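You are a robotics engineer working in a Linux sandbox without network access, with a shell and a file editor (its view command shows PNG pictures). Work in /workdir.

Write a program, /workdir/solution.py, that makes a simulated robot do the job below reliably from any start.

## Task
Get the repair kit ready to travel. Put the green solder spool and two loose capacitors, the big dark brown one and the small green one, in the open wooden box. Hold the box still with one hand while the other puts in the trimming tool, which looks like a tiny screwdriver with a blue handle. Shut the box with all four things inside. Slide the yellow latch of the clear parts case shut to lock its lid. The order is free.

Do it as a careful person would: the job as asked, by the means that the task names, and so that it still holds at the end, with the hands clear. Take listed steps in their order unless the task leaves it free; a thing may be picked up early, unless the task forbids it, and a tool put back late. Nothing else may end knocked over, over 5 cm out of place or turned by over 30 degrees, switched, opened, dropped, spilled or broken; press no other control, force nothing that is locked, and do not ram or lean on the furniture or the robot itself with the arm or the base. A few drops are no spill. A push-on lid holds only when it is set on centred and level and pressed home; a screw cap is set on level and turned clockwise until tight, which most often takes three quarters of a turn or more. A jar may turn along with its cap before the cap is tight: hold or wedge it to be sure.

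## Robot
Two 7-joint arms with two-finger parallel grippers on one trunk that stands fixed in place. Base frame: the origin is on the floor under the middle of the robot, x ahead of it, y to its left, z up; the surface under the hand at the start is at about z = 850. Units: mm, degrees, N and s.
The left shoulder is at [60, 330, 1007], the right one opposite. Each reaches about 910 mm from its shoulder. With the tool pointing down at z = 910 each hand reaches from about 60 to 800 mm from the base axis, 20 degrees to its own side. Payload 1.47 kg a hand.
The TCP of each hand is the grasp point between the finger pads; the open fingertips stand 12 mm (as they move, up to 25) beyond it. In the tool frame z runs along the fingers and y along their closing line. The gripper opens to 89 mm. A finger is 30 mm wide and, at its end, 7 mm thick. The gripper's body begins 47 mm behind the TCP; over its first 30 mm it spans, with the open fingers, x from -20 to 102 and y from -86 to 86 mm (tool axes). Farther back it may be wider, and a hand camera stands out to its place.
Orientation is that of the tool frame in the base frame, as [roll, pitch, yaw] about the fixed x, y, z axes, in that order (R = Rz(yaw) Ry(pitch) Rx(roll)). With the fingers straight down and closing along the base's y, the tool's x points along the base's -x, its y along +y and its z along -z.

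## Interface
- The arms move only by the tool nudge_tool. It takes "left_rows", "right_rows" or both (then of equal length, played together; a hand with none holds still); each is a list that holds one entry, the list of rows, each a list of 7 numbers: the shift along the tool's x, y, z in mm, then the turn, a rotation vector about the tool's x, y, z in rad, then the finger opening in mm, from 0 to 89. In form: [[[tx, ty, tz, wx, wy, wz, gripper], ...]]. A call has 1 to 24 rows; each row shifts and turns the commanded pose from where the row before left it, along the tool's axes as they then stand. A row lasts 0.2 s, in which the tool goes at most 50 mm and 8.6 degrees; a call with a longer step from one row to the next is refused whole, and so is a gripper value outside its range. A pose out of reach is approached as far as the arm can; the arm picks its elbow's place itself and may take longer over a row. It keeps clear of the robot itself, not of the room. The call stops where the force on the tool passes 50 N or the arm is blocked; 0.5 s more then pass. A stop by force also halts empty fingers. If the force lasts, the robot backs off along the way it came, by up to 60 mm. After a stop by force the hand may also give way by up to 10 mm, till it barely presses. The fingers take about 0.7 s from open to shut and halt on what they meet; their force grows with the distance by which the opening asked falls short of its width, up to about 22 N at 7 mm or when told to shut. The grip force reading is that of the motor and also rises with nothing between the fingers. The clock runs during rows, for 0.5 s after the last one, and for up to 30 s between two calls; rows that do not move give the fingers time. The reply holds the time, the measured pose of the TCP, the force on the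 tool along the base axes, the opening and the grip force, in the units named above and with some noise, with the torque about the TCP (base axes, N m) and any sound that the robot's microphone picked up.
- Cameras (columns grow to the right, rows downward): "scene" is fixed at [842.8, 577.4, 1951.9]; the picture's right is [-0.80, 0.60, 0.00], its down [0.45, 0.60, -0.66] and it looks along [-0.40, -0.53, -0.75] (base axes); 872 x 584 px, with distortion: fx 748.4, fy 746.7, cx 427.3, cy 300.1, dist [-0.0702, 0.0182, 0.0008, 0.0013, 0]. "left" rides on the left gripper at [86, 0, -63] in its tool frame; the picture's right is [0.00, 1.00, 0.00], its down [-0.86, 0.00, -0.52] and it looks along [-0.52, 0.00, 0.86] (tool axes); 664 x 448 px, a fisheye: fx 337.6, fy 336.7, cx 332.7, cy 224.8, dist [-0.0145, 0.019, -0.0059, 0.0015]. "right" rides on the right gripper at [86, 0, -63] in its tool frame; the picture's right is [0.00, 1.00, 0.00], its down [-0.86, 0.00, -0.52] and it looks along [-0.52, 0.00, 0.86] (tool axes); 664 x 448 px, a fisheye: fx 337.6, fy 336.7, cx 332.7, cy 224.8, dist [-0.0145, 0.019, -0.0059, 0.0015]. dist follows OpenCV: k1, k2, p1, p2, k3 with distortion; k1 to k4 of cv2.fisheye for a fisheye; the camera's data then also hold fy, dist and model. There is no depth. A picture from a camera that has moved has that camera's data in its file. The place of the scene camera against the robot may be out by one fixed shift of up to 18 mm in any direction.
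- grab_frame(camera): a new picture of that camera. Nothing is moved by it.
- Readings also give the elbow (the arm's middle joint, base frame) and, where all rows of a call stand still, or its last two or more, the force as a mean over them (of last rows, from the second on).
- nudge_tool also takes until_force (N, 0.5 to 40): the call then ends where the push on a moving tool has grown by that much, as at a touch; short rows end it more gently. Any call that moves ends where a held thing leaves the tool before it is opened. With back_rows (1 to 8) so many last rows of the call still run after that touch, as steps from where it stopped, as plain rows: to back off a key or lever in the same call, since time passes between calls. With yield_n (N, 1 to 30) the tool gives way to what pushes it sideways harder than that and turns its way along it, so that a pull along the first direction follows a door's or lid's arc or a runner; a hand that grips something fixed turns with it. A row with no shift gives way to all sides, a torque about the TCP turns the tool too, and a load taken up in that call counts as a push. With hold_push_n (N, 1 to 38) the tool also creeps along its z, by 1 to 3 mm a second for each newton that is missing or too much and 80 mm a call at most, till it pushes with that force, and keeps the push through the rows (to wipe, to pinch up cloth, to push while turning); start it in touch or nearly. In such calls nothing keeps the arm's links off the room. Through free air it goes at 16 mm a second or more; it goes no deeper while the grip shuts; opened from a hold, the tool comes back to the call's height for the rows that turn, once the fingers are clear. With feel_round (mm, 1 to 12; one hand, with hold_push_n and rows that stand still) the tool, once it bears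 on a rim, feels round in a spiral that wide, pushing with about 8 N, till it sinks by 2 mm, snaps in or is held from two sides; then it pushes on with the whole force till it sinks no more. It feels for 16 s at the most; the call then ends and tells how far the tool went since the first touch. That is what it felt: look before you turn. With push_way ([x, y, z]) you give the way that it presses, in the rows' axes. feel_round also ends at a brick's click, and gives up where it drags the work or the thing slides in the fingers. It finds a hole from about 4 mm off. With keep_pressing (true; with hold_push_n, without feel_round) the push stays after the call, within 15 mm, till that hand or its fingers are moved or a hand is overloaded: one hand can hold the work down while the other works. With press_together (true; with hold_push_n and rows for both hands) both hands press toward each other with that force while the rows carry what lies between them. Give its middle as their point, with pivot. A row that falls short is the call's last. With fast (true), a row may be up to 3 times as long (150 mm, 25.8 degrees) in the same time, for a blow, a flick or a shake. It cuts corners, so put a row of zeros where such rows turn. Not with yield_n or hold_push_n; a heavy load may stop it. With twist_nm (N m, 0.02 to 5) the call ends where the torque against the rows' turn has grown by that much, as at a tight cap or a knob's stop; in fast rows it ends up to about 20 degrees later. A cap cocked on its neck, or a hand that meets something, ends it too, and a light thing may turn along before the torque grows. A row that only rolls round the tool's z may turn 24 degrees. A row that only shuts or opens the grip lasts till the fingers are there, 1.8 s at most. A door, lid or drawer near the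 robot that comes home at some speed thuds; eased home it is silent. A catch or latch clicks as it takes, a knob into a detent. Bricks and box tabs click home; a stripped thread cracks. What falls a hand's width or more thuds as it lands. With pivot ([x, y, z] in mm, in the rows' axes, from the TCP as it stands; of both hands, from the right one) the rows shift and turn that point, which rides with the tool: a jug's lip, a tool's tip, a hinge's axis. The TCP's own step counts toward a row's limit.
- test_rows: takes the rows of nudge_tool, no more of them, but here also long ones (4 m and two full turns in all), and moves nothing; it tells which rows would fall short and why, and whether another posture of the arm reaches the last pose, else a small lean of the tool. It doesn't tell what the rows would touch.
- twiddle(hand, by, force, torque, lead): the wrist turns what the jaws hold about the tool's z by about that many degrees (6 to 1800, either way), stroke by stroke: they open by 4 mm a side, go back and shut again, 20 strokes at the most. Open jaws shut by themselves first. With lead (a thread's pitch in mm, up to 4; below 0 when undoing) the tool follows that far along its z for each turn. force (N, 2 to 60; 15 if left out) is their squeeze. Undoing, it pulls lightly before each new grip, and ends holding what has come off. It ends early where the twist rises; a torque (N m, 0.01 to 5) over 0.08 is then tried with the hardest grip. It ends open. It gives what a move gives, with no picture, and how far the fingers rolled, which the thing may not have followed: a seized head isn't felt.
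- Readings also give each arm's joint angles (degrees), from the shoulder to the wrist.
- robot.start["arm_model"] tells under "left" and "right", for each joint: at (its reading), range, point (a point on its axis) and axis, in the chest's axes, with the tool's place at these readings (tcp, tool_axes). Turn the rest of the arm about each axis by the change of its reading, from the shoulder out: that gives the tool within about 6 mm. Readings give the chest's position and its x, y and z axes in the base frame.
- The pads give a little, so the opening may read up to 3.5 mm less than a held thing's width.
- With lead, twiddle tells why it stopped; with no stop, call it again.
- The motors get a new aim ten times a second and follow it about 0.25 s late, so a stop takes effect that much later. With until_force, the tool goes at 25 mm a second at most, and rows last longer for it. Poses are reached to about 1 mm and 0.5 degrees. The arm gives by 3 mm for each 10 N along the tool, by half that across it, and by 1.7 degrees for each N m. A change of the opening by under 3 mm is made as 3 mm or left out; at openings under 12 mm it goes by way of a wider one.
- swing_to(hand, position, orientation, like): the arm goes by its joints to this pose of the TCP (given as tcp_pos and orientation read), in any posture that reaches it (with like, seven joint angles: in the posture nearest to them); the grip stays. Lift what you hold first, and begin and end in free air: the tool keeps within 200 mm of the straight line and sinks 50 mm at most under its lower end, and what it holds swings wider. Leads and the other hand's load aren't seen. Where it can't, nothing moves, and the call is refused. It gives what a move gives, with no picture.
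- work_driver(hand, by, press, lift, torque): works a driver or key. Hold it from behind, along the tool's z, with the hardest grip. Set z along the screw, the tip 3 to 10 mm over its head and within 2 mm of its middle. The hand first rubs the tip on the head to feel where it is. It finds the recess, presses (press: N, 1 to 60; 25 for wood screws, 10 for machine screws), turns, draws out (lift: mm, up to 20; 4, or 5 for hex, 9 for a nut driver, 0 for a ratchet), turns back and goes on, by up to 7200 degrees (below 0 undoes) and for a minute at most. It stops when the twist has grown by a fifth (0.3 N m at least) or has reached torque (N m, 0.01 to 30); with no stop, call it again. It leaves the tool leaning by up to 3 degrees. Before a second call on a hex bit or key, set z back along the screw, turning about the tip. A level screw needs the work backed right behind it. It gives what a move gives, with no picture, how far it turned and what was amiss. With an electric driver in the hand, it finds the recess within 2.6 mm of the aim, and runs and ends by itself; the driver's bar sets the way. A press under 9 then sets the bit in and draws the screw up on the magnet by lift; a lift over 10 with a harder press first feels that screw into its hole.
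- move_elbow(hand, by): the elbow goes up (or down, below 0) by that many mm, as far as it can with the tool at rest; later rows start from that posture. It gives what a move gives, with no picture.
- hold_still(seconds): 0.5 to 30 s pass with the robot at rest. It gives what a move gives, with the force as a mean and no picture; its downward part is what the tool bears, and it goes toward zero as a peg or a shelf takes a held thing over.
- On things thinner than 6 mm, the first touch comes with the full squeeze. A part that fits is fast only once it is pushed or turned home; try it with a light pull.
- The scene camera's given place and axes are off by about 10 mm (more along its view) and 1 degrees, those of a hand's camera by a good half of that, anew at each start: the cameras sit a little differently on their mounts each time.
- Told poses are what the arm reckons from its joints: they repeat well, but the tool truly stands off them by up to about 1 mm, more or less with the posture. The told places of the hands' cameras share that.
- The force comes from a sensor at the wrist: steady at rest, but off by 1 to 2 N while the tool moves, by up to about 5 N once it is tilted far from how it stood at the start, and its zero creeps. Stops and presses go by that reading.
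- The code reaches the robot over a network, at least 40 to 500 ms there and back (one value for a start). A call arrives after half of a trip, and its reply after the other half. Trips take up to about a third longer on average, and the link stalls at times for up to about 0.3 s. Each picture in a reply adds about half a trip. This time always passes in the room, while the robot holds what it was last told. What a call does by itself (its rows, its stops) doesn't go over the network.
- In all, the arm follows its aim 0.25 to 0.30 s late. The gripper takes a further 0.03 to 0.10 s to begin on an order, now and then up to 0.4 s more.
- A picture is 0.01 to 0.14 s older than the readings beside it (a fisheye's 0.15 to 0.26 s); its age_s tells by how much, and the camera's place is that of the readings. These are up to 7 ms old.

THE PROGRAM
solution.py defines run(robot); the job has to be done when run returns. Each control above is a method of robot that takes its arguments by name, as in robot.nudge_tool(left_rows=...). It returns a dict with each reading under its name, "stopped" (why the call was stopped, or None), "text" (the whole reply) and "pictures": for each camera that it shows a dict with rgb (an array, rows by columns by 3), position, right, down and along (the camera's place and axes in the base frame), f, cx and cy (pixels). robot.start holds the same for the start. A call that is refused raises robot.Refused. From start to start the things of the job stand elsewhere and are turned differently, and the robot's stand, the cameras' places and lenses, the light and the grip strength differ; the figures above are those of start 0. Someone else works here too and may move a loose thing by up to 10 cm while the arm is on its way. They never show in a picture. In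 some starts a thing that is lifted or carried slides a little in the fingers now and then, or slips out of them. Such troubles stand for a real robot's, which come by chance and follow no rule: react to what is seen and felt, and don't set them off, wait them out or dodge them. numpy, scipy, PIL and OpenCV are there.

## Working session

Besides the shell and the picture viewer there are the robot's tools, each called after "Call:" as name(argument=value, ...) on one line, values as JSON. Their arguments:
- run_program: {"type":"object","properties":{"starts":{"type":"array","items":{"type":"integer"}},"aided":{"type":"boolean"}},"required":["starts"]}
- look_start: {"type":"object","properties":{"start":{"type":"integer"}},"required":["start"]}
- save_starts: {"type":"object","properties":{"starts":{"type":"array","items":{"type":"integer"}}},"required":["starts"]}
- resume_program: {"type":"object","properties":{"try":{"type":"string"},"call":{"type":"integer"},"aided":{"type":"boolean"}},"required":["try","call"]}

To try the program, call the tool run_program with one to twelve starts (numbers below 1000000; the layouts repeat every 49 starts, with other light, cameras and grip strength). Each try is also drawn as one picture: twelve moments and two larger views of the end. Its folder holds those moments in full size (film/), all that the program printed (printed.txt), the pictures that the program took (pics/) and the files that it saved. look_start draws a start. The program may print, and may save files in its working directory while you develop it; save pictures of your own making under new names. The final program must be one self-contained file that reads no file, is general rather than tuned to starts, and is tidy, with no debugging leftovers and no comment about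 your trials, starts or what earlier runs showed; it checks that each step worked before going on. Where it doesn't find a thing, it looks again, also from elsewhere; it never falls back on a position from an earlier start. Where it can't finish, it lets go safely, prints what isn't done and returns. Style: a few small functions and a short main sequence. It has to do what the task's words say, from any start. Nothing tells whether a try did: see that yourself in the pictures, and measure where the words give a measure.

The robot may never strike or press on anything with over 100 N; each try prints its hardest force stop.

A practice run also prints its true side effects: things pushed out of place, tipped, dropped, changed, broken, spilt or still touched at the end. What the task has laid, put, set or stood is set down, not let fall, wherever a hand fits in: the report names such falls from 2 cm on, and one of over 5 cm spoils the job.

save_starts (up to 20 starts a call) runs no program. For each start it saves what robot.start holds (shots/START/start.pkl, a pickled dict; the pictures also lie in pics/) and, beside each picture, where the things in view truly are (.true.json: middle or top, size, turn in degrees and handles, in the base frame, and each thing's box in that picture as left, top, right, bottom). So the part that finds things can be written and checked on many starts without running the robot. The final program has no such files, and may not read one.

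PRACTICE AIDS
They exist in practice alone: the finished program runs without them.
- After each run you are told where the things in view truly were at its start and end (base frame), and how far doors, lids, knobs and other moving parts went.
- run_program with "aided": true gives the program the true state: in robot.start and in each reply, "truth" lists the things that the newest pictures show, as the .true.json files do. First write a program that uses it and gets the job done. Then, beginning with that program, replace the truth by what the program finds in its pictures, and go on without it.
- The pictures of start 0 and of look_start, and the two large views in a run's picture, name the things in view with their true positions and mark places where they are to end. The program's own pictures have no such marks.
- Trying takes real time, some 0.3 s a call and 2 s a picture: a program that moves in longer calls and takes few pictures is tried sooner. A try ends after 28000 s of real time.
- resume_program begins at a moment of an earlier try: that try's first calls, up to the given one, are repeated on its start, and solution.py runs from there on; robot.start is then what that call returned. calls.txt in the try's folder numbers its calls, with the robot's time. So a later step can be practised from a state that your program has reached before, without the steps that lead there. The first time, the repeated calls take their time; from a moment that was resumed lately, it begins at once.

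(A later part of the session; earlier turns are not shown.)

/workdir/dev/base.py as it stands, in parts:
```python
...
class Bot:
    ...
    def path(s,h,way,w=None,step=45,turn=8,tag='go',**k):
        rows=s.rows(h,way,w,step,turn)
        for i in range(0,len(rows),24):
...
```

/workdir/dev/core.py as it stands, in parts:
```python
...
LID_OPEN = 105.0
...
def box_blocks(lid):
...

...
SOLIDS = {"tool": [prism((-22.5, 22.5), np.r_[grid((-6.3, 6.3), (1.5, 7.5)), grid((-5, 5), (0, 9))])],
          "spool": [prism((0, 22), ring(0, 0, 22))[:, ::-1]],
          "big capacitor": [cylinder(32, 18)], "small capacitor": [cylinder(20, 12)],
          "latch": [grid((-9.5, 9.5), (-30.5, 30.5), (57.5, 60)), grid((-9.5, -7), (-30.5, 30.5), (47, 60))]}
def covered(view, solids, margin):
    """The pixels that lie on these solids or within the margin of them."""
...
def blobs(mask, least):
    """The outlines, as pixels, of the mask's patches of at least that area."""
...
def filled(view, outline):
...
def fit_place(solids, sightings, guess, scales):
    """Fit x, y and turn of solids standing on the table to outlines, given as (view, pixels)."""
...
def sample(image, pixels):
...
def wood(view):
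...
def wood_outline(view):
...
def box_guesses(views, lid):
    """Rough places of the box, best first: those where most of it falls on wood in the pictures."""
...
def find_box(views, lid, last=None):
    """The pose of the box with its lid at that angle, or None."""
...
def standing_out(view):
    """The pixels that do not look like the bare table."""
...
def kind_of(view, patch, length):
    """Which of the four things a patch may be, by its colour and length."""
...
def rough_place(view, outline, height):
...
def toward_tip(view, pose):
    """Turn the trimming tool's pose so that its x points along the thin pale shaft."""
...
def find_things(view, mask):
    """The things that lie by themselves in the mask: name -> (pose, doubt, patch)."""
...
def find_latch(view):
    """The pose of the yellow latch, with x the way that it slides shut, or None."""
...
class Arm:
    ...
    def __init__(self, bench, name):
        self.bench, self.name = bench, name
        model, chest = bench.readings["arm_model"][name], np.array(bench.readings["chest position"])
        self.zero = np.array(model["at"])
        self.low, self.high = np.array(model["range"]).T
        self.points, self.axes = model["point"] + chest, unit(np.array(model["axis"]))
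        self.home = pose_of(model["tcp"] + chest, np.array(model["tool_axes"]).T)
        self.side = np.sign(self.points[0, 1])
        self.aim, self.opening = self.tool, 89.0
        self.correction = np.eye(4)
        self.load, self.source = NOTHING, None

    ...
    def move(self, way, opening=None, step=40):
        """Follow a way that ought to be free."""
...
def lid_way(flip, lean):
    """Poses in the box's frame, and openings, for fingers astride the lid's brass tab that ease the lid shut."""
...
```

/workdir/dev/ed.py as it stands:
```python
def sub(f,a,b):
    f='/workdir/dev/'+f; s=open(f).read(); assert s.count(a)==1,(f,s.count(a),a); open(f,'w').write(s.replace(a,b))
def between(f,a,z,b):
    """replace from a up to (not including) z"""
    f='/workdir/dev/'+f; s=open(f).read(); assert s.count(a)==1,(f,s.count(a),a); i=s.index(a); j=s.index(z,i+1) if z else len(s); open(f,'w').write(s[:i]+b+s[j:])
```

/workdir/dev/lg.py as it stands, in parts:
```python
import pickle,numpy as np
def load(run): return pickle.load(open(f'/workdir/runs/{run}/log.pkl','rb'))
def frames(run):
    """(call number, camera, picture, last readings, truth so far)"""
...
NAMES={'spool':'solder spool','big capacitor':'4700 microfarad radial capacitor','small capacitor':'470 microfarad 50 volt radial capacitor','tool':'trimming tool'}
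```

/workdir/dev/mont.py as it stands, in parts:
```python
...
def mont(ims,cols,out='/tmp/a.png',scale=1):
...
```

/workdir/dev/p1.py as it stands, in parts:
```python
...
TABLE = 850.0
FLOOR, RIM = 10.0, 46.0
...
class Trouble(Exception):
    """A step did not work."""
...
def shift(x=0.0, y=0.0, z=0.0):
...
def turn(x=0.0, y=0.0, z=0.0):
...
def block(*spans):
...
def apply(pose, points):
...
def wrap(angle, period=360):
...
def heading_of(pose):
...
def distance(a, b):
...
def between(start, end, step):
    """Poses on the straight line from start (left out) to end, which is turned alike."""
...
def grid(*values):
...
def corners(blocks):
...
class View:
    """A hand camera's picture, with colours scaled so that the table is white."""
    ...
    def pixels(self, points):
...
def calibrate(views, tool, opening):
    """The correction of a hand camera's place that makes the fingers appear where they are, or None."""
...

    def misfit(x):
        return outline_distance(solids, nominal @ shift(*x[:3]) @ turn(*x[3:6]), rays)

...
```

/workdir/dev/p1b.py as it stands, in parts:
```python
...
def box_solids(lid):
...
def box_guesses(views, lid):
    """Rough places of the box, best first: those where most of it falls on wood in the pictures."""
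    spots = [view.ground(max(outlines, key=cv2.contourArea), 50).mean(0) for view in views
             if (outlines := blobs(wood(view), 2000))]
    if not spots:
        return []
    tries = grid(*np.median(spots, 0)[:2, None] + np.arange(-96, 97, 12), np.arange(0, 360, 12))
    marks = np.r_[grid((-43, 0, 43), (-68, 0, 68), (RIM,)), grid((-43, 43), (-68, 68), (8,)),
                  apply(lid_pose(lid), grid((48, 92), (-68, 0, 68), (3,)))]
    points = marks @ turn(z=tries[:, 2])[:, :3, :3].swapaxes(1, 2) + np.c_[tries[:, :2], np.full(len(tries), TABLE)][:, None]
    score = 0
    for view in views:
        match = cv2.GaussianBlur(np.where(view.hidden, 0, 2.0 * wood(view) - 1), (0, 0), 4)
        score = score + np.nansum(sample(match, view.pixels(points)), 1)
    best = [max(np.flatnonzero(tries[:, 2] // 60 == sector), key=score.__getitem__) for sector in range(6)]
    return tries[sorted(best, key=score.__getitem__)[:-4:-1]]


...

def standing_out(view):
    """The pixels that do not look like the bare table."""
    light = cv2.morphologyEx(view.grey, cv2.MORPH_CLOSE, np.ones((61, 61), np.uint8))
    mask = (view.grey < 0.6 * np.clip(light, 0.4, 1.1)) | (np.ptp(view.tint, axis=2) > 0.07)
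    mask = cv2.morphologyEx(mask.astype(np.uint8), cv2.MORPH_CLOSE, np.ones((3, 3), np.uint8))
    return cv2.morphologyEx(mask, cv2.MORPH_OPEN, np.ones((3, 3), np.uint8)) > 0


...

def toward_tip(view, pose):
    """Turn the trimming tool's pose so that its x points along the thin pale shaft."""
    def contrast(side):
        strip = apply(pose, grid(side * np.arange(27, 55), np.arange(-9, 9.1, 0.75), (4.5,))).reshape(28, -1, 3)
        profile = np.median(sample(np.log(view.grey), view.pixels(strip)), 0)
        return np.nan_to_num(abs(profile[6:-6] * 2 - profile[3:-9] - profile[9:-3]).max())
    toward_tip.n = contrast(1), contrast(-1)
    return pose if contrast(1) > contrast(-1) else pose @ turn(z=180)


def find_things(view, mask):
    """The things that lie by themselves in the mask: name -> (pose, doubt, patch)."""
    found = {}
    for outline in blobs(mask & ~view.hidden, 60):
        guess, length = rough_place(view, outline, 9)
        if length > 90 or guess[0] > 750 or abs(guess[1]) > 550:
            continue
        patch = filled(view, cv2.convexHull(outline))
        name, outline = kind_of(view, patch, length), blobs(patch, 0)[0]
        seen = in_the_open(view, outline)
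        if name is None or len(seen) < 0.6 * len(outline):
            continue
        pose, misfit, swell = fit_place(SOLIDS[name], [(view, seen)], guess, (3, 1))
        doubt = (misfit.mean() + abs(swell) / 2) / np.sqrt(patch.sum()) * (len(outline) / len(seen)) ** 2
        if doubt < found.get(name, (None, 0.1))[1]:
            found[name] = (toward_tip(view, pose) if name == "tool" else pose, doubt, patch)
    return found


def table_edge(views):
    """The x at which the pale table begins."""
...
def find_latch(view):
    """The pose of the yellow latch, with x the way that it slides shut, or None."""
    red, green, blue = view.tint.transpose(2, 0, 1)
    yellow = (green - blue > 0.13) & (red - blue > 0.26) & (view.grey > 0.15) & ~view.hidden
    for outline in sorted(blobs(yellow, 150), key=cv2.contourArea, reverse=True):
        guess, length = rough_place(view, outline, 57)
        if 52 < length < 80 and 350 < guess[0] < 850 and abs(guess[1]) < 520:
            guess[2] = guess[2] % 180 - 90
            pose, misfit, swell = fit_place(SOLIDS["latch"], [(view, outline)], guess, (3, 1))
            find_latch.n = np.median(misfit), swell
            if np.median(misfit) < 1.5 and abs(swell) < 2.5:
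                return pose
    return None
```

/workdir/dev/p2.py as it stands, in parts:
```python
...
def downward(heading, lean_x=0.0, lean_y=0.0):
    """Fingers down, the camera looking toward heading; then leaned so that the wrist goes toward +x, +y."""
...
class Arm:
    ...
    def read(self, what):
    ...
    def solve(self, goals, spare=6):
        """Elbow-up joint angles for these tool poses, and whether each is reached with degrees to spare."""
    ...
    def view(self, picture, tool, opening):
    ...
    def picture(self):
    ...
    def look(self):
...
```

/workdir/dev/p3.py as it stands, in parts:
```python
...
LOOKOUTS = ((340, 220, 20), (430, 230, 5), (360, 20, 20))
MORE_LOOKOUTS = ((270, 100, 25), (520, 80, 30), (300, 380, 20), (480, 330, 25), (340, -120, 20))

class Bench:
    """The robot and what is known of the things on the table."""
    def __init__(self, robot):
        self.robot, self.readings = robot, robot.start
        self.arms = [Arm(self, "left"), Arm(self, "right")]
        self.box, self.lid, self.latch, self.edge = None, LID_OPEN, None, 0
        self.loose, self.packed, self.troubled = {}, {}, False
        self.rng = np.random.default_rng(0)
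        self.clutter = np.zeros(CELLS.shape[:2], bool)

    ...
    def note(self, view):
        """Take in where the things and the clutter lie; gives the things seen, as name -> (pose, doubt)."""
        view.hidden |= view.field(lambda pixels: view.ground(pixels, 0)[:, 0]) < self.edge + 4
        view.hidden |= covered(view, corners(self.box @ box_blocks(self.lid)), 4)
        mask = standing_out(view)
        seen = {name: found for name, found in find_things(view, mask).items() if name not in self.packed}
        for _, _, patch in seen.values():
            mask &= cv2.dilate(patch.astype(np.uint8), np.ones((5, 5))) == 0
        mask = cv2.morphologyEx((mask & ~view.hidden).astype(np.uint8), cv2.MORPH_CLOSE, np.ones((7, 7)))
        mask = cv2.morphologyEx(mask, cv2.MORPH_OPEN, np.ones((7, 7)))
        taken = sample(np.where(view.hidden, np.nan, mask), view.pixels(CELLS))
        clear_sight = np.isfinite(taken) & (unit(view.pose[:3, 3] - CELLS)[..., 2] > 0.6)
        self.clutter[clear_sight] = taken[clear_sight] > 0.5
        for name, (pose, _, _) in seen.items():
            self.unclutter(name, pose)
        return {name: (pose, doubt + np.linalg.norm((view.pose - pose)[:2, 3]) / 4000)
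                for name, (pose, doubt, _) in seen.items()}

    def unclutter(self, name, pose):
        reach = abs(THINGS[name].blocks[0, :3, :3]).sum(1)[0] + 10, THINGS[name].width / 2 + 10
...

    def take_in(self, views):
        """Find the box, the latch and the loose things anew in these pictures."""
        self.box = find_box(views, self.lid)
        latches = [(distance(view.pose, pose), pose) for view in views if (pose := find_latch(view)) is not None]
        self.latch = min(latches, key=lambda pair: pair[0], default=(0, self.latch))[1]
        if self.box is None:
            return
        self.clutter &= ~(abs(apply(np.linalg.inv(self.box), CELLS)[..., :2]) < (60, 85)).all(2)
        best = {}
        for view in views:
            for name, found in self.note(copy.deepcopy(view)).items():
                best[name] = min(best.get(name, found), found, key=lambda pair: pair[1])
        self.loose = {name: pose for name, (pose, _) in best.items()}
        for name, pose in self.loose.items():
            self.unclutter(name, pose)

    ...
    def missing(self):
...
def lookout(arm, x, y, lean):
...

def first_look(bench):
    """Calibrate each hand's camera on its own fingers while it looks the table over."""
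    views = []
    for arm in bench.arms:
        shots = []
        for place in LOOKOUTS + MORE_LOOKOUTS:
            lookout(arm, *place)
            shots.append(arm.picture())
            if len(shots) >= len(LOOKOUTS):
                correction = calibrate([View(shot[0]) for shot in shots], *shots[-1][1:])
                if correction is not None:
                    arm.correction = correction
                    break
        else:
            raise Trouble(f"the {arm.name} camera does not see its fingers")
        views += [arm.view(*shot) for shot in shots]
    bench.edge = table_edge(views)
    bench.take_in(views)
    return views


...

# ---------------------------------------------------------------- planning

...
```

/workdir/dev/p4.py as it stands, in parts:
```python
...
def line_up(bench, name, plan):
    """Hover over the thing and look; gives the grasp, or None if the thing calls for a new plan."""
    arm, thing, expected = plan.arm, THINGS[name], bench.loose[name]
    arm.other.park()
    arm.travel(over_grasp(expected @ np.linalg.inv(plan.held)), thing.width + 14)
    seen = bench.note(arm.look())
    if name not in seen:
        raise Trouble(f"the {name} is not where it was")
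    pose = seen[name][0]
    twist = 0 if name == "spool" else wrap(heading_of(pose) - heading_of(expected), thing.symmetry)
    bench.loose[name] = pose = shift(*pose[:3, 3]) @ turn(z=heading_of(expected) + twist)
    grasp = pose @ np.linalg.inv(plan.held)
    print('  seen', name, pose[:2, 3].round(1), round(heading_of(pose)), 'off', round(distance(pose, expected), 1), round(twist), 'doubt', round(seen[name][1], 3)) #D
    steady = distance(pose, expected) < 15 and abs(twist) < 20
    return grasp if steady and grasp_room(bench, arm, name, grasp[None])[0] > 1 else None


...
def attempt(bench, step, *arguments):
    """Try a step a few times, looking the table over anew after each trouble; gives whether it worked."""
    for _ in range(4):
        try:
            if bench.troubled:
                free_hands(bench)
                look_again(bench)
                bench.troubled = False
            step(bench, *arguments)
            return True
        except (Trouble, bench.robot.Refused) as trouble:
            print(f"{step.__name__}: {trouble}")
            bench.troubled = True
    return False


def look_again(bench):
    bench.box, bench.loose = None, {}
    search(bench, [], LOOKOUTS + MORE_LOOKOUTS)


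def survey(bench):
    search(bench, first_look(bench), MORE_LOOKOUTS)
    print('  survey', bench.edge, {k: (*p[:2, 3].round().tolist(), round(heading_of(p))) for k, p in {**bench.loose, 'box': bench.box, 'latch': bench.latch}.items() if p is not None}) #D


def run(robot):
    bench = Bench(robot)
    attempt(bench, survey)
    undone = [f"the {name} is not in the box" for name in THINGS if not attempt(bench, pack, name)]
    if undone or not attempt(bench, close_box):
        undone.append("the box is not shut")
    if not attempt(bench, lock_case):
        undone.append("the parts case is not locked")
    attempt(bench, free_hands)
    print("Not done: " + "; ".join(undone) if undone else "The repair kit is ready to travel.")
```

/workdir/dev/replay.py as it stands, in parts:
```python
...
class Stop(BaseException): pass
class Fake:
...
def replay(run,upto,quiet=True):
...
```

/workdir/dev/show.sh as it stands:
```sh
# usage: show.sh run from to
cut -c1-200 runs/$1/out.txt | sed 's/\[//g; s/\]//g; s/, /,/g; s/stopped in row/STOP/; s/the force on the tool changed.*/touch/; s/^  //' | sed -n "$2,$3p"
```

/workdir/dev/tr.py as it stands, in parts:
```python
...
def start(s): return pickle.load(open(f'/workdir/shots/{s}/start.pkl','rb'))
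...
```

View /tmp/a.png

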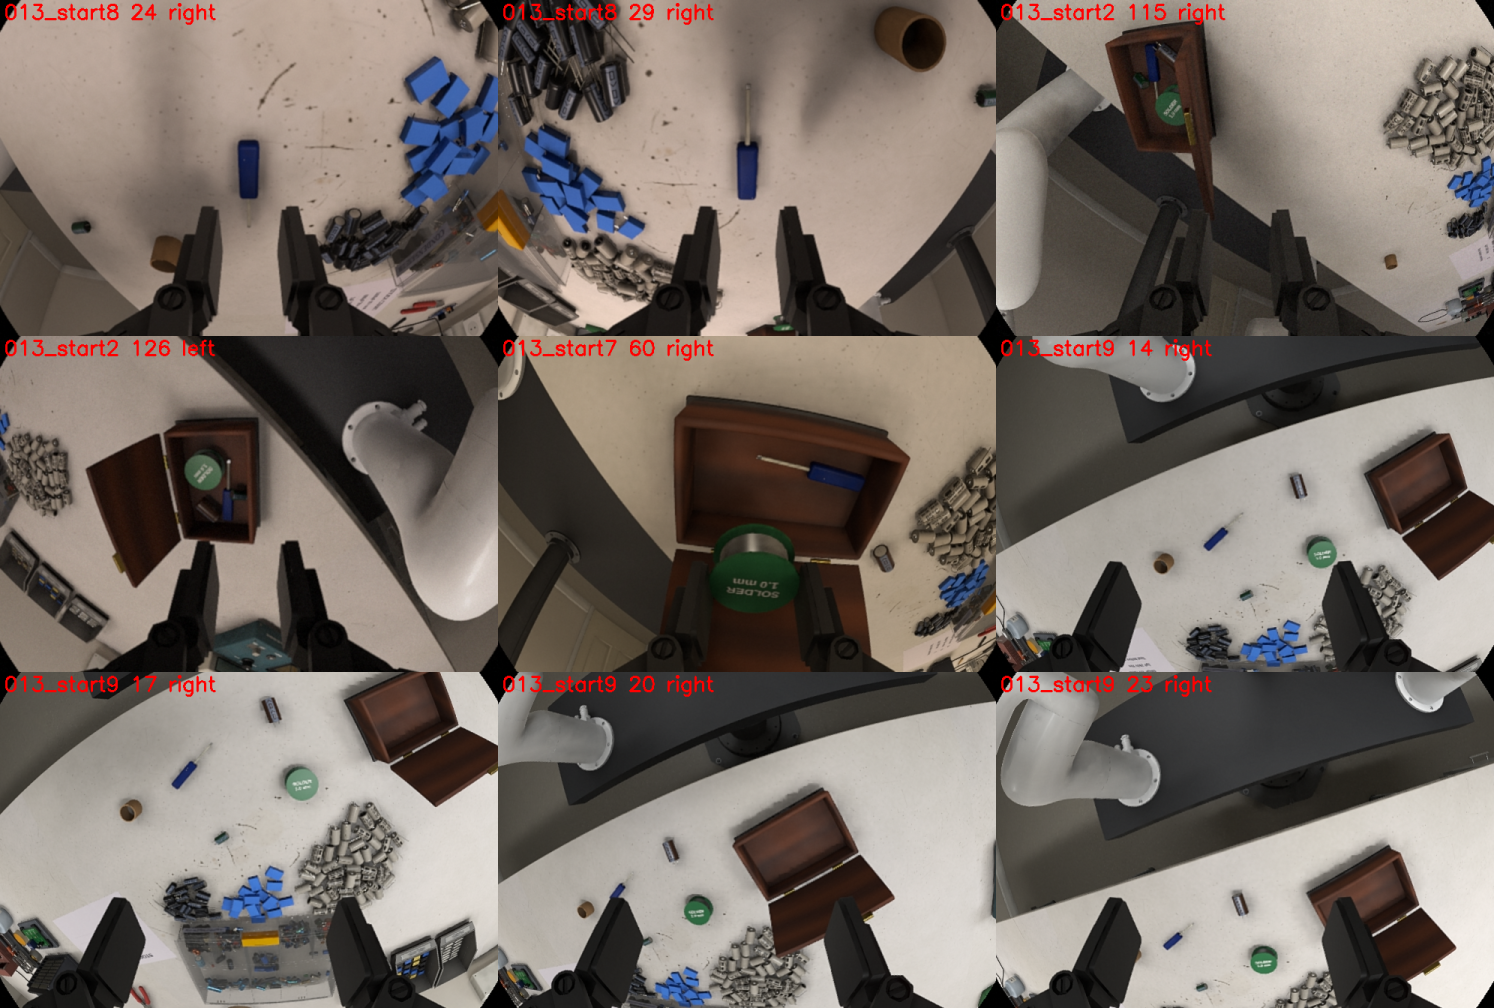

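```bash
cd /workdir && cat > dev/views.py <<'E'
"""all views of runs, with calibrated cameras and truth (cached corrections)"""
import sys,glob,re,os,pickle; sys.path.insert(0,'/workdir/dev')
from lg import *; from core import *; from replay import Fake,bgr
def views(run,only=None):
    log=load(run); b=Bench(Fake(log,0)); F=[f for f in frames(run) if f[0]>0]
    tags={int(m[1]):m[2] for m in re.finditer(r'  # (\d+) (\S+) grab_frame',open(f'/workdir/runs/{run}/out.txt').read())}
    cf=f'/workdir/runs/{run}/corr.pkl'
    if os.path.exists(cf): C=pickle.load(open(cf,'rb'))
    else:
        C={}
        for a in b.arms:
            S=[f for f in F if f[1]==a.name][:3]; b.readings=S[-1][3]
            C[a.name]=calibrate([View(f[2]) for f in S],a.tool,float(a.read('width')))
        pickle.dump(C,open(cf,'wb'))
    for i,c,p,last,T in F:
        if only and not only(i,tags.get(i,'')): continue
        b.readings=last; a=b.arms[c=='right']; a.correction=C[c]
        v=a.view(p,a.tool,float(a.read('width'))); v.T=T; v.i=i; v.tag=tags.get(i,''); v.run=run; v.arm=a; v.tool=a.tool
        v.now={t['name'] for t in log[i][2].get('truth',[])}
        yield v
def runs(*pats): return [d.split('/')[-1] for p in pats for d in sorted(glob.glob('/workdir/runs/'+p+'*')) if os.path.exists(d+'/log.pkl')]
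def tpose(v,name):
    t=v.T[NAMES.get(name,name)]; return shift(*t['centre'][:2],TABLE)@turn(z=t.get('yaw',-14.5))@shift({'tool':-18,'big capacitor':-4,'small capacitor':-4}.get(name,0))
E
cat > /tmp/t.py <<'E'
import sys; sys.path.insert(0,'/workdir/dev')
from views import *; from mont import mont
ims=[]
for v in views('013_start2',lambda i,t:i in(115,126)):
    box=tpose(v,'wooden box')
    v.hidden |= covered(v, corners([box @ block((-39, 39), (-64, 64), (RIM - 1, RIM))]), 0)
    r=find_box([v],105,box); print(None if r is None else (r[:2,3]-box[:2,3],heading_of(r)-heading_of(box)),find_box.n)
    im=cv2.convertScaleAbs(bgr(v),alpha=2); im2=im.copy(); im2[wood(v)]=(0,0,255); im2[v.hidden]//=3
    for p in wood_outline(v): cv2.circle(im,tuple(p.tolist()),1,(0,255,0),-1)
    ims+=[im,im2]
mont(ims,2)
for v in views('013_start9',lambda i,t:i<24):
    P=tpose(v,'small capacitor'); px=v.pixels(P[:3,3]+(0,0,6)); m=standing_out(v)
    for o in blobs(m&~v.hidden,20):
        if np.linalg.norm(o.mean(0)-px)<10:
            g,L=rough_place(v,o,9); patch=filled(v,cv2.convexHull(o)); r,gr,bl=v.tint[patch].T
            f=fit_place(SOLIDS['small capacitor'],[(v,blobs(patch,0)[0])],g,(3,1))
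            print(v.i,patch.sum(),round(L),kind_of(v,patch,L),np.percentile(r-gr,25).round(3),np.median(bl-gr).round(3),f[1].mean().round(2),f[2].round(2),((f[1].mean()+abs(f[2])/2)/patch.sum()**.5).round(3))
E
python3 /tmp/t.py
```

```text
(array([-0.6537174 ,  1.28266752]), np.float64(-0.532243949143492)) (np.float64(0.94), 141)
(array([-0.74988481,  0.18216018]), np.float64(-0.41279841653488347)) (np.float64(0.94), 189)
10 134 27 small capacitor -0.06 -0.007 0.54 -0.24 0.057
14 166 23 small capacitor -0.086 -0.004 0.57 -0.32 0.057
17 209 22 small capacitor -0.08 -0.003 0.65 -0.21 0.053
20 82 25 small capacitor -0.056 -0.005 0.69 -1.14 0.14
23 120 26 small capacitor -0.071 -0.008 0.45 -0.38 0.059
```

View /tmp/a.png

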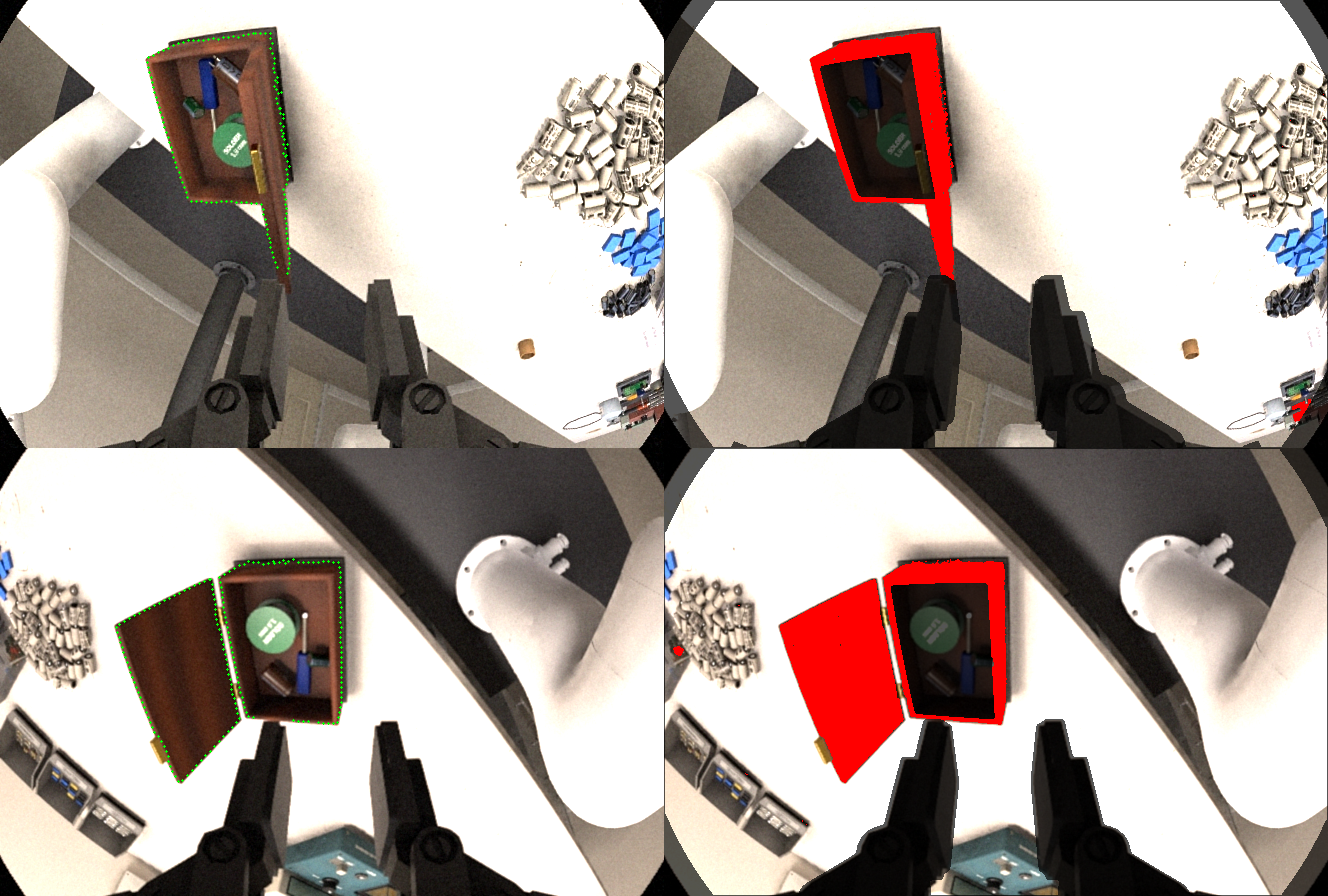

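```bash
cd /workdir && cat > dev/t_all.py <<'E'
import sys; sys.path.insert(0,'/workdir/dev')
from views import *; import core
st=collections.defaultdict(list); tips=[]
for run in runs(*sys.argv[1:]):
    n=collections.Counter(); bad=[]
    for v in views(run,lambda i,t:('first_look' in t and i<21) or 'line_up' in t):
        if 'wooden box' in v.T: v.hidden|=covered(v,corners(tpose(v,'wooden box')@box_blocks(105)),4)
        close='line_up' in v.tag
        if not close and find_latch(v) is not None: n['latch']+=1
        for k,(p,d,_) in find_things(v,standing_out(v)).items():
            if NAMES[k] not in v.T: bad.append((v.i,k,'unseen')); continue
            t=tpose(v,k); e=distance(p,t)
            if e>12: bad.append((v.i,k,round(e),round(d,3))); continue
            n[k[:3]]+=not close
            if distance(p,v.tool)<100: st[k].append(e)
            if k=='tool':
                toward_tip(v,p if abs(wrap(heading_of(p)-heading_of(t)))<90 else p@turn(z=180))
                tips.append((distance(p,v.pose),*toward_tip.n))
    print(run,dict(n),bad)
for k in st: print(k,len(st[k]),np.percentile(st[k],[50,90,100]).round(1))
tips=np.array(tips); c=tips[tips[:,0]<220]; print('close',c[np.argsort(c[:,1]/c[:,2])][:6].round(2).tolist(),len(c)); c=tips[tips[:,0]>=220]; print('far',(c[:,1]>c[:,2]).mean(),len(c))
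E
time python3 dev/t_all.py 012_start[034] 013
```

```text
012_start0 {'sma': 6, 'latch': 2, 'spo': 3, 'big': 4, 'too': 4} []
012_start3 {'spo': 6, 'too': 5, 'latch': 2, 'sma': 4, 'big': 3} []
012_start4 {'big': 6, 'spo': 5, 'latch': 4, 'too': 4, 'sma': 3} []
013_start2 {'too': 4, 'sma': 4, 'big': 4, 'spo': 4, 'latch': 4} []
013_start5 {'big': 3, 'spo': 5, 'latch': 4, 'too': 3, 'sma': 4} []
013_start6 {'sma': 6, 'big': 5, 'latch': 4, 'spo': 4, 'too': 4} []
013_start7 {'big': 4, 'latch': 4, 'spo': 4, 'too': 4, 'sma': 4} []
013_start8 {'big': 4, 'latch': 4, 'spo': 4, 'too': 3, 'sma': 4} []
013_start9 {'spo': 6, 'big': 5, 'latch': 2, 'sma': 3, 'too': 3} []
big capacitor 10 [1.9 2.6 3. ]
tool 11 [1.9 2.5 4. ]
spool 10 [1.9 2.4 2.4]
small capacitor 10 [2.  2.8 2.8]
close [[167.16, 0.05, 0.09], [167.48, 0.14, 0.1], [164.61, 0.24, 0.05], [165.51, 0.23, 0.05], [174.86, 0.35, 0.05], [169.97, 0.15, 0.02]] 11
far 0.9411764705882353 34
real	0m53.436s
user	1m3.095s
sys	0m0.967s
```

```bash
cd /workdir && cat > /tmp/t.py <<'E'
import sys; sys.path.insert(0,'/workdir/dev')
from replay import *; from core import *; import core
def stop(b,*a): print(b.missing(),b.edge,find_box.n); raise Stop()
core.search=stop
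b=replay('013_start9',22,False)
arm=b.arms[1]
for p in LOOKOUTS+MORE_LOOKOUTS:
    print(p,arm.solve((shift(p[0], arm.side * p[1], TABLE + 280) @ downward(arm.side * 20, p[2]))[None]))
from views import *; from mont import mont
ims=[]
for run in runs('012_start[034]','013'):
  for v in views(run,lambda i,t:'line_up' in t and i<36):
    p=tpose(v,'tool')
    pts=apply(p,grid(np.arange(-70,70,.4),np.arange(-16,16,.4),(4.5,))).reshape(350,80,3)
    im=np.nan_to_num(sample(v.grey,v.pixels(pts))); ims.append(np.clip(im*200,0,255).astype(np.uint8))
mont(ims,len(ims),scale=1.5)
E
python3 /tmp/t.py
```

```text
['tool', 'spool', 'big capacitor', 'small capacitor', 'box'] 258 [np.float64(0.28), np.float64(0.29), np.float64(0.28)]
(340, 220, 20) (array([[  16.41054148,  -16.352447  ,    0.        ,  105.28998155,
           5.9108126 ,  110.20205316, -142.48446666]]), array([ True]))
(430, 230, 5) (array([[  14.32758533,  -12.85500306,    0.        ,  102.77358884,
           1.24099096,   94.91786418, -145.61984469]]), array([ True]))
(360, 20, 20) (array([[  38.31912321,    5.58998117,    0.        ,   82.60716853,
          12.83472126,  107.31667285, -119.52388082]]), array([ True]))
(270, 100, 25) (array([[  35.23179348,  -14.93402145,    0.        ,  105.27110036,
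          15.02516811,  109.86157371, -122.16760866]]), array([ True]))
(520, 80, 30) (array([[  22.3013517 ,   33.01866417,    0.        ,   47.70422049,
          12.39468468,  125.72487073, -133.29956111]]), array([False]))
(300, 380, 20) (array([[  -8.46604938,  -26.05658178,    0.        ,  113.21850553,
          -3.12506254,  112.59916908, -169.16649873]]), array([False]))
(480, 330, 25) (array([[ 1.56953149e-02,  1.38046026e+01,  0.00000000e+00,
         7.12381666e+01,  7.07321605e-03,  1.19949582e+02,
        -1.59986676e+02]]), array([ True]))
(340, -120, 20) (array([[  50.22821475,   27.03618268,    0.        ,   53.48681362,
          16.44023644,  111.74250474, -105.29914959]]), array([ True]))
```

View /tmp/a.png

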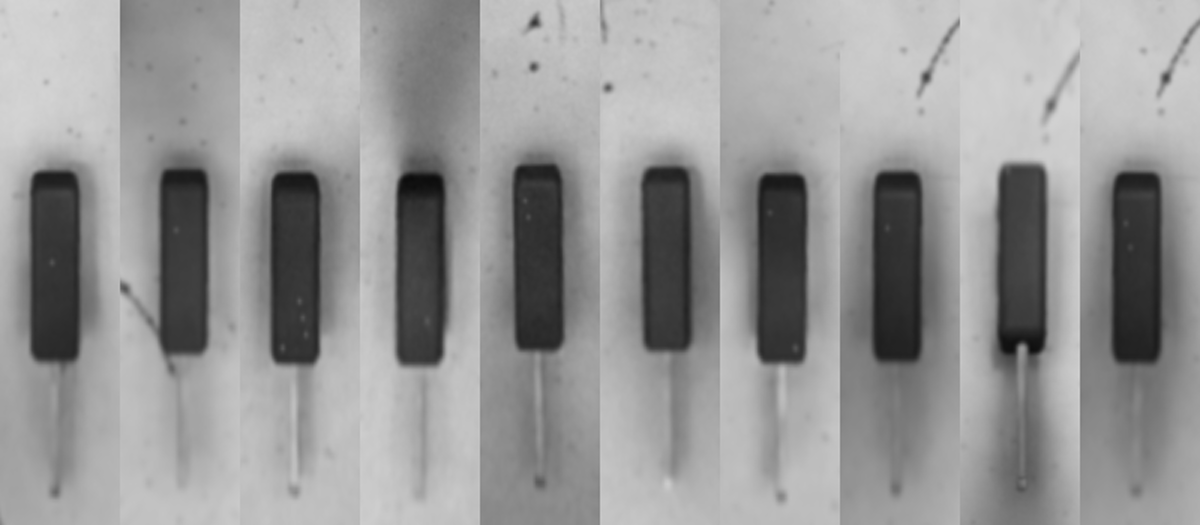

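```bash
cd /workdir && cat > /tmp/t.py <<'E'
import sys; sys.path.insert(0,'/workdir/dev')
from views import *; from mont import mont
ims=[]
V=list(views('013_start9',lambda i,t:i<21))
print(box_guesses(V,105))
for v in V:
    im=bgr(v); im[wood(v)]=(0,0,255)
    for p in wood_outline(v): cv2.circle(im,tuple(p.tolist()),1,(0,255,0),-1)
    ims+=[im]
mont(ims,3,scale=.65)
E
python3 /tmp/t.py
```

```text
[[423.03735303   5.66899814 288.        ]
 [423.03735303  41.66899814 108.        ]
 [435.03735303   5.66899814 312.        ]]
```

View /tmp/a.png

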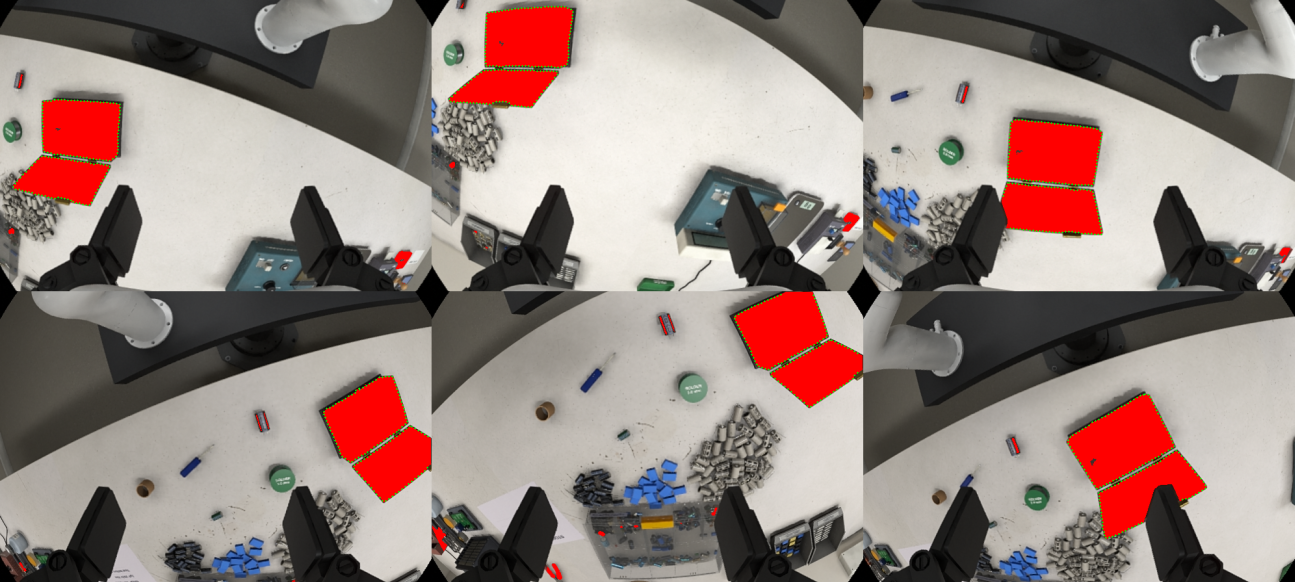

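```bash
cd /workdir && python3 - <<'E'
import sys; sys.path.insert(0,'/workdir/dev')
from ed import *
between('p1b.py','    score = 0\n','def standing_out','''    cost = 0
    for view in views:
        off_wood = cv2.distanceTransform((~(wood(view) | view.hidden)).astype(np.uint8), cv2.DIST_L2, 3)
        cost = cost + np.nan_to_num(sample(np.minimum(off_wood, 25) + 3 * view.hidden, view.pixels(points)), nan=3).sum(1)
    best = [min(np.flatnonzero(tries[:, 2] // 30 == sector), key=cost.__getitem__) for sector in range(12)]
    return tries[sorted(best, key=cost.__getitem__)]


def find_box(views, lid, last=None):
    """The pose of the box with its lid at that angle, or None."""
    sightings = [(view, pixels) for view in views if len(pixels := wood_outline(view)) > 30]
    if not sightings:
        return None
    best, share = None, 0.65
    for guess in box_guesses(views, lid) if last is None else [(*last[:2, 3], heading_of(last))]:
        pose, misfit, _ = fit_place(box_solids(lid), sightings, guess, (12, 4, 1) if last is None else (4, 1))
        find_box.n = round((misfit < 2).mean(), 2), len(misfit) #D
        if (misfit < 2).mean() > share:
            best, share = pose, (misfit < 2).mean()
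        if share > 0.85:
            break
    return best


''')
sub('p1b.py','''    if not spots:
        return []
''','')
sub('p1b.py','np.arange(0, 360, 12))','np.arange(0, 360, 10))')
between('p1b.py','def toward_tip(','def find_things','''def toward_tip(views, pose):
    """Turn the trimming tool's pose so that its x points along the thin shaft, in all pictures that show it there."""
    def contrast(view, side):
        strip = apply(pose, grid(side * np.arange(27, 57), np.arange(-8, 8.1, 0.75), (4.5,))).reshape(30, -1, 3)
        profile = np.median(sample(np.where(view.hidden, np.nan, np.log(view.grey)), view.pixels(strip)), 0)
        return min(abs(profile[6:-6] * 2 - profile[3:-9] - profile[9:-3]).max(), 0.3)

    handle = apply(pose, grid((-14, 14), (0,), (6,)))
    views = [view for view in views if (sample(view.tint[..., 2] - view.tint[..., 1], view.pixels(handle)) > 0.1).all()]
    vote = np.nansum([contrast(view, 1) - contrast(view, -1) for view in views])
    toward_tip.n = round(vote, 2), len(views) #D
    return pose if vote >= 0 else pose @ turn(z=180)


''')
sub('p1b.py','found[name] = (toward_tip(view, pose) if name == "tool" else pose, doubt, patch)','found[name] = (pose, doubt, patch)')
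sub('p3.py','''        for name, (pose, _, _) in seen.items():
            self.unclutter(name, pose)
        return {name: (pose, doubt + np.linalg.norm((view.pose - pose)[:2, 3]) / 4000)
                for name, (pose, doubt, _) in seen.items()}
''','''        for name, (pose, _, _) in seen.items():
            self.unclutter(name, pose)
        return {name: (toward_tip(self.views, pose) if name == "tool" else pose,
                       doubt + np.linalg.norm((view.pose - pose)[:2, 3]) / 4000)
                for name, (pose, doubt, _) in seen.items()}
''')
sub('p3.py','self.loose, self.packed, self.troubled = {}, {}, False','self.loose, self.packed, self.views, self.troubled = {}, {}, [], True')
between('p3.py','    def take_in(','        latches =','''    def take_in(self):
        """Find the box, the latch and the loose things anew in the pictures."""
        views = self.views
        self.edge, self.box, self.loose = table_edge(views), find_box(views, self.lid), {}
''')
between('p3.py','def first_look(','# ---------------------------------------------------------------- planning','''def look_around(arm):
    """Pictures of the table from a few places, which also serve to calibrate the camera on the fingers."""
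    shots = []
    for place in LOOKOUTS + MORE_LOOKOUTS:
        lookout(arm, *place)
        shots.append(arm.picture())
        if len(shots) >= len(LOOKOUTS):
            correction = calibrate([View(shot[0]) for shot in shots], *shots[-1][1:])
            if correction is not None:
                arm.correction = correction
                return [arm.view(*shot) for shot in shots]
    raise Trouble(f"the {arm.name} camera does not see its fingers")


def survey(bench):
    """Look the table over with both hands, and from further places while something is missing."""
    bench.views = [view for arm in bench.arms for view in look_around(arm)]
    bench.take_in()
    for arm, place in itertools.product(bench.arms[::-1], MORE_LOOKOUTS):
        if bench.missing():
            lookout(arm, *place)
            bench.views.append(arm.look())
            bench.take_in()
    print('  survey', bench.edge, find_box.n, {k[:3]: (*p[:2, 3].round().tolist(), round(heading_of(p))) for k, p in {**bench.loose, 'box': bench.box, 'latch': bench.latch}.items() if p is not None}, bench.missing()) #D


''')
sub('p3.py','((270, 100, 25), (520, 80, 30), (300, 380, 20), (480, 330, 25), (340, -120, 20))','((270, 100, 25), (480, 90, 20), (330, 340, 20), (480, 330, 25), (340, -120, 20))')
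between('p4.py','def look_again(','def run(','')
sub('p4.py','''                look_again(bench)
''','''                survey(bench)
''')
sub('p4.py','''    attempt(bench, survey)
''','')
sub('p4.py','''    seen = bench.note(arm.look())
''','''    bench.views.append(arm.look())
    seen = bench.note(bench.views[-1])
''')
sub('p4.py',"round(seen[name][1], 3))","round(seen[name][1], 3), toward_tip.n if name == 'tool' else '')")
sub('p1.py','misfit(x)\n    return shift','misfit(x) #D\n    return shift')
sub('p1b.py','find_latch.n = np.median(misfit), swell','find_latch.n = np.median(misfit), swell #D')
E
sh dev/mk.sh; cat > /tmp/t.py <<'E'
import sys,time; sys.path.insert(0,'/workdir/dev')
from views import *
for run in runs('012_start[034]','013'):
    V=list(views(run,lambda i,t:i<21)); t=time.time(); B=find_box(V,105); T=tpose(V[-1],'wooden box'); n=find_box.n
    tp=tpose(V[-1],'tool'); toward_tip(V,tp)
    print(run,n,distance(B,T).round(1),wrap(heading_of(B)-heading_of(T)).round(1),'%.1fs'%(time.time()-t),toward_tip.n,table_edge(V))
arm=V[-1].arm
print([bool(arm.solve((shift(p[0], arm.side * p[1], TABLE + 280) @ downward(arm.side * 20, p[2]))[None])[1][0]) for p in MORE_LOOKOUTS])
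E
python3 /tmp/t.py; sh dev/show.sh 013_start5 100 116 | cut -c1-130
```

```text
012_start0 (np.float64(0.92), 478) 0.8 0.4 0.4s (np.float32(0.5), 4) 258
012_start3 (np.float64(0.95), 423) 0.9 0.0 0.4s (np.float32(0.34), 5) 260
012_start4 (np.float64(0.97), 410) 0.3 0.3 0.4s (np.float32(0.48), 5) 160
013_start2 (np.float64(0.88), 387) 0.2 0.6 0.4s (np.float32(0.47), 4) 160
013_start5 (np.float64(0.95), 630) 0.5 0.6 0.4s (np.float32(0.4), 3) 210
013_start6 (np.float64(0.94), 632) 0.8 -0.2 0.4s (np.float32(0.14), 4) 210
013_start7 (np.float64(0.92), 579) 0.8 -0.3 0.4s (np.float32(0.44), 4) 210
013_start8 (np.float64(0.95), 479) 0.0 0.3 0.4s (np.float32(0.25), 3) 210
013_start9 (np.float64(0.97), 852) 2.0 -0.2 0.4s (np.float32(0.27), 4) 258
[True, True, True, True, True]
# 98 188 pack>put_in r 322.5,-22.3,963.4 F 0.6,0.4,-0.4 w 12.4 q 17,-9,26,126,16,69,54 
# 99 192 put_in>touch r 322.6,-22.4,896.8 F 0.9,0.5,0.3 w 12.4 q 17,-4,27,132,15,57,53 STOP 16 (right hand): touch
down small capacitor  22.7 -32.3  18.6 174
# 100 193 put_in>let_go r 322.5,-22.4,896.8 F 0.9,0.2,0.0 w 12.4 q 17,-4,27,132,15,57,53 
# 101 194 let_go>grip r 322.5,-22.4,896.7 F 0.7,0.2,-0.9 w 19.2 q 17,-4,27,132,15,57,53 
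# 102 197 pack>put_in r 322.9,-23.0,989.1 F 0.5,0.5,-0.4 w 19.2 q 17,-10,25,123,16,73,54 
# 103 199 park>travel r 323.1,-23.8,1120.2 F 0.2,0.4,-0.6 w 19.2 q 16,-11,23,102,15,94,57 
# 104 202 travel>swing r 199.7,-599.8,1119.9 F 0.5,0.5,-0.4 w 19.2 q -60,-33,-2,121,-1,91,-61 
# 105 206 travel>swing l 209.5,6.0,1119.9 F 0.0,-0.3,0.2 w 24.8 q 67,-26,2,118,-6,84,-33 
# 106 207 shut_lid>travel l 210.0,6.1,1074.8 F 0.2,-0.1,0.3 w 27.6 q 67,-28,2,127,-6,77,-33 
# 108 shut_lid>look grab_frame left 
box moved by -2.1 -1.5 0.4 (np.float64(0.88),126)
# 109 210 close_box>shut_lid l 211.9,4.2,1040.0 F -0.4,-0.6,-0.4 w 27.6 q 67,-27,2,132,-6,71,-32 
# 110 212 shut_lid>touch l 217.1,3.2,1005.0 F -0.2,0.1,0.2 w 27.6 q 66,-26,2,137,-6,65,-32 
# 111 218 close_box>shut_lid l 314.7,-18.4,980.0 F 0.5,0.0,0.4 w 36.8 q 59,8,-13,104,14,88,-60 
# 112 222 close_box>shut_lid l 335.5,-23.8,920.5 F 0.4,-0.1,0.4 w 48.8 q 57,20,-16,100,19,88,-66  heard: thud
# 113 226 close_box>shut_lid l 352.3,-27.0,920.8 F 0.0,0.1,0.5 w 48.8 q 56,22,-16,96,19,90,-67 
```

```bash
cd /workdir && cat > dev/x_lid.py <<'E'

def run(robot):
    import pickle
    robot.start['arm_model']=pickle.load(open('/workdir/runs/013_start5/log.pkl','rb'))[0][2]['arm_model'] if 'arm_model' not in robot.start else robot.start['arm_model']
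    bench=Bench(robot); arm=bench.arms[0]; arm.opening=28.
    box=shift(305.5,13.5,TABLE)@turn(z=-13)
    way,op=min((lid_way(f,0) for f in (1,-1)),key=lambda w:np.abs(box@w[0][0]-arm.tool)[:3,:3].sum())
    angles = np.r_[np.arange(LID_OPEN - 5, 20, -5), np.arange(20, 1, -2)]
    way=box@way
    print(distance(way[0],arm.tool))
    last=0
    for i in [6,12,16,19,21,22,23,24,25]:
        arm.move(way[last+1:i+1],op[last+1:i+1],step=6); last=i; t=bench.readings['text']
        r=robot.grab_frame(camera='scene')
        L=[x for x in r['truth'] if x['name']=='wooden box lid']
        print(angles[i],[{k:v for k,v in x.items() if k in('value','angle','position','at','state')} or x for x in L][0].__repr__()[-110:],'thud' in t)
        robot.grab_frame(camera='left')
E
python3 - <<'E'
import re
m=open('/workdir/dev/x_lid.py').read()
import pickle
am=pickle.load(open('/workdir/runs/013_start5/log.pkl','rb'))[0][2]['arm_model']
m=re.sub(r"    import pickle\n.*\n","    robot.start.setdefault('arm_model',%r)\n"%am,m)
open('/workdir/dev/x_lid.py','w').write(m)
E
cat dev/core.py dev/x_lid.py > solution.py; grep -c . runs/013_start5/calls.txt; sed -n '108,114p' runs/013_start5/calls.txt | cut -c1-150
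```

```text
135
108 208.7 s grab_frame
109 210.0 s nudge_tool
110 212.3 s nudge_tool
111 217.9 s nudge_tool
112 222.1 s nudge_tool
113 225.7 s nudge_tool
114 226.9 s nudge_tool
```

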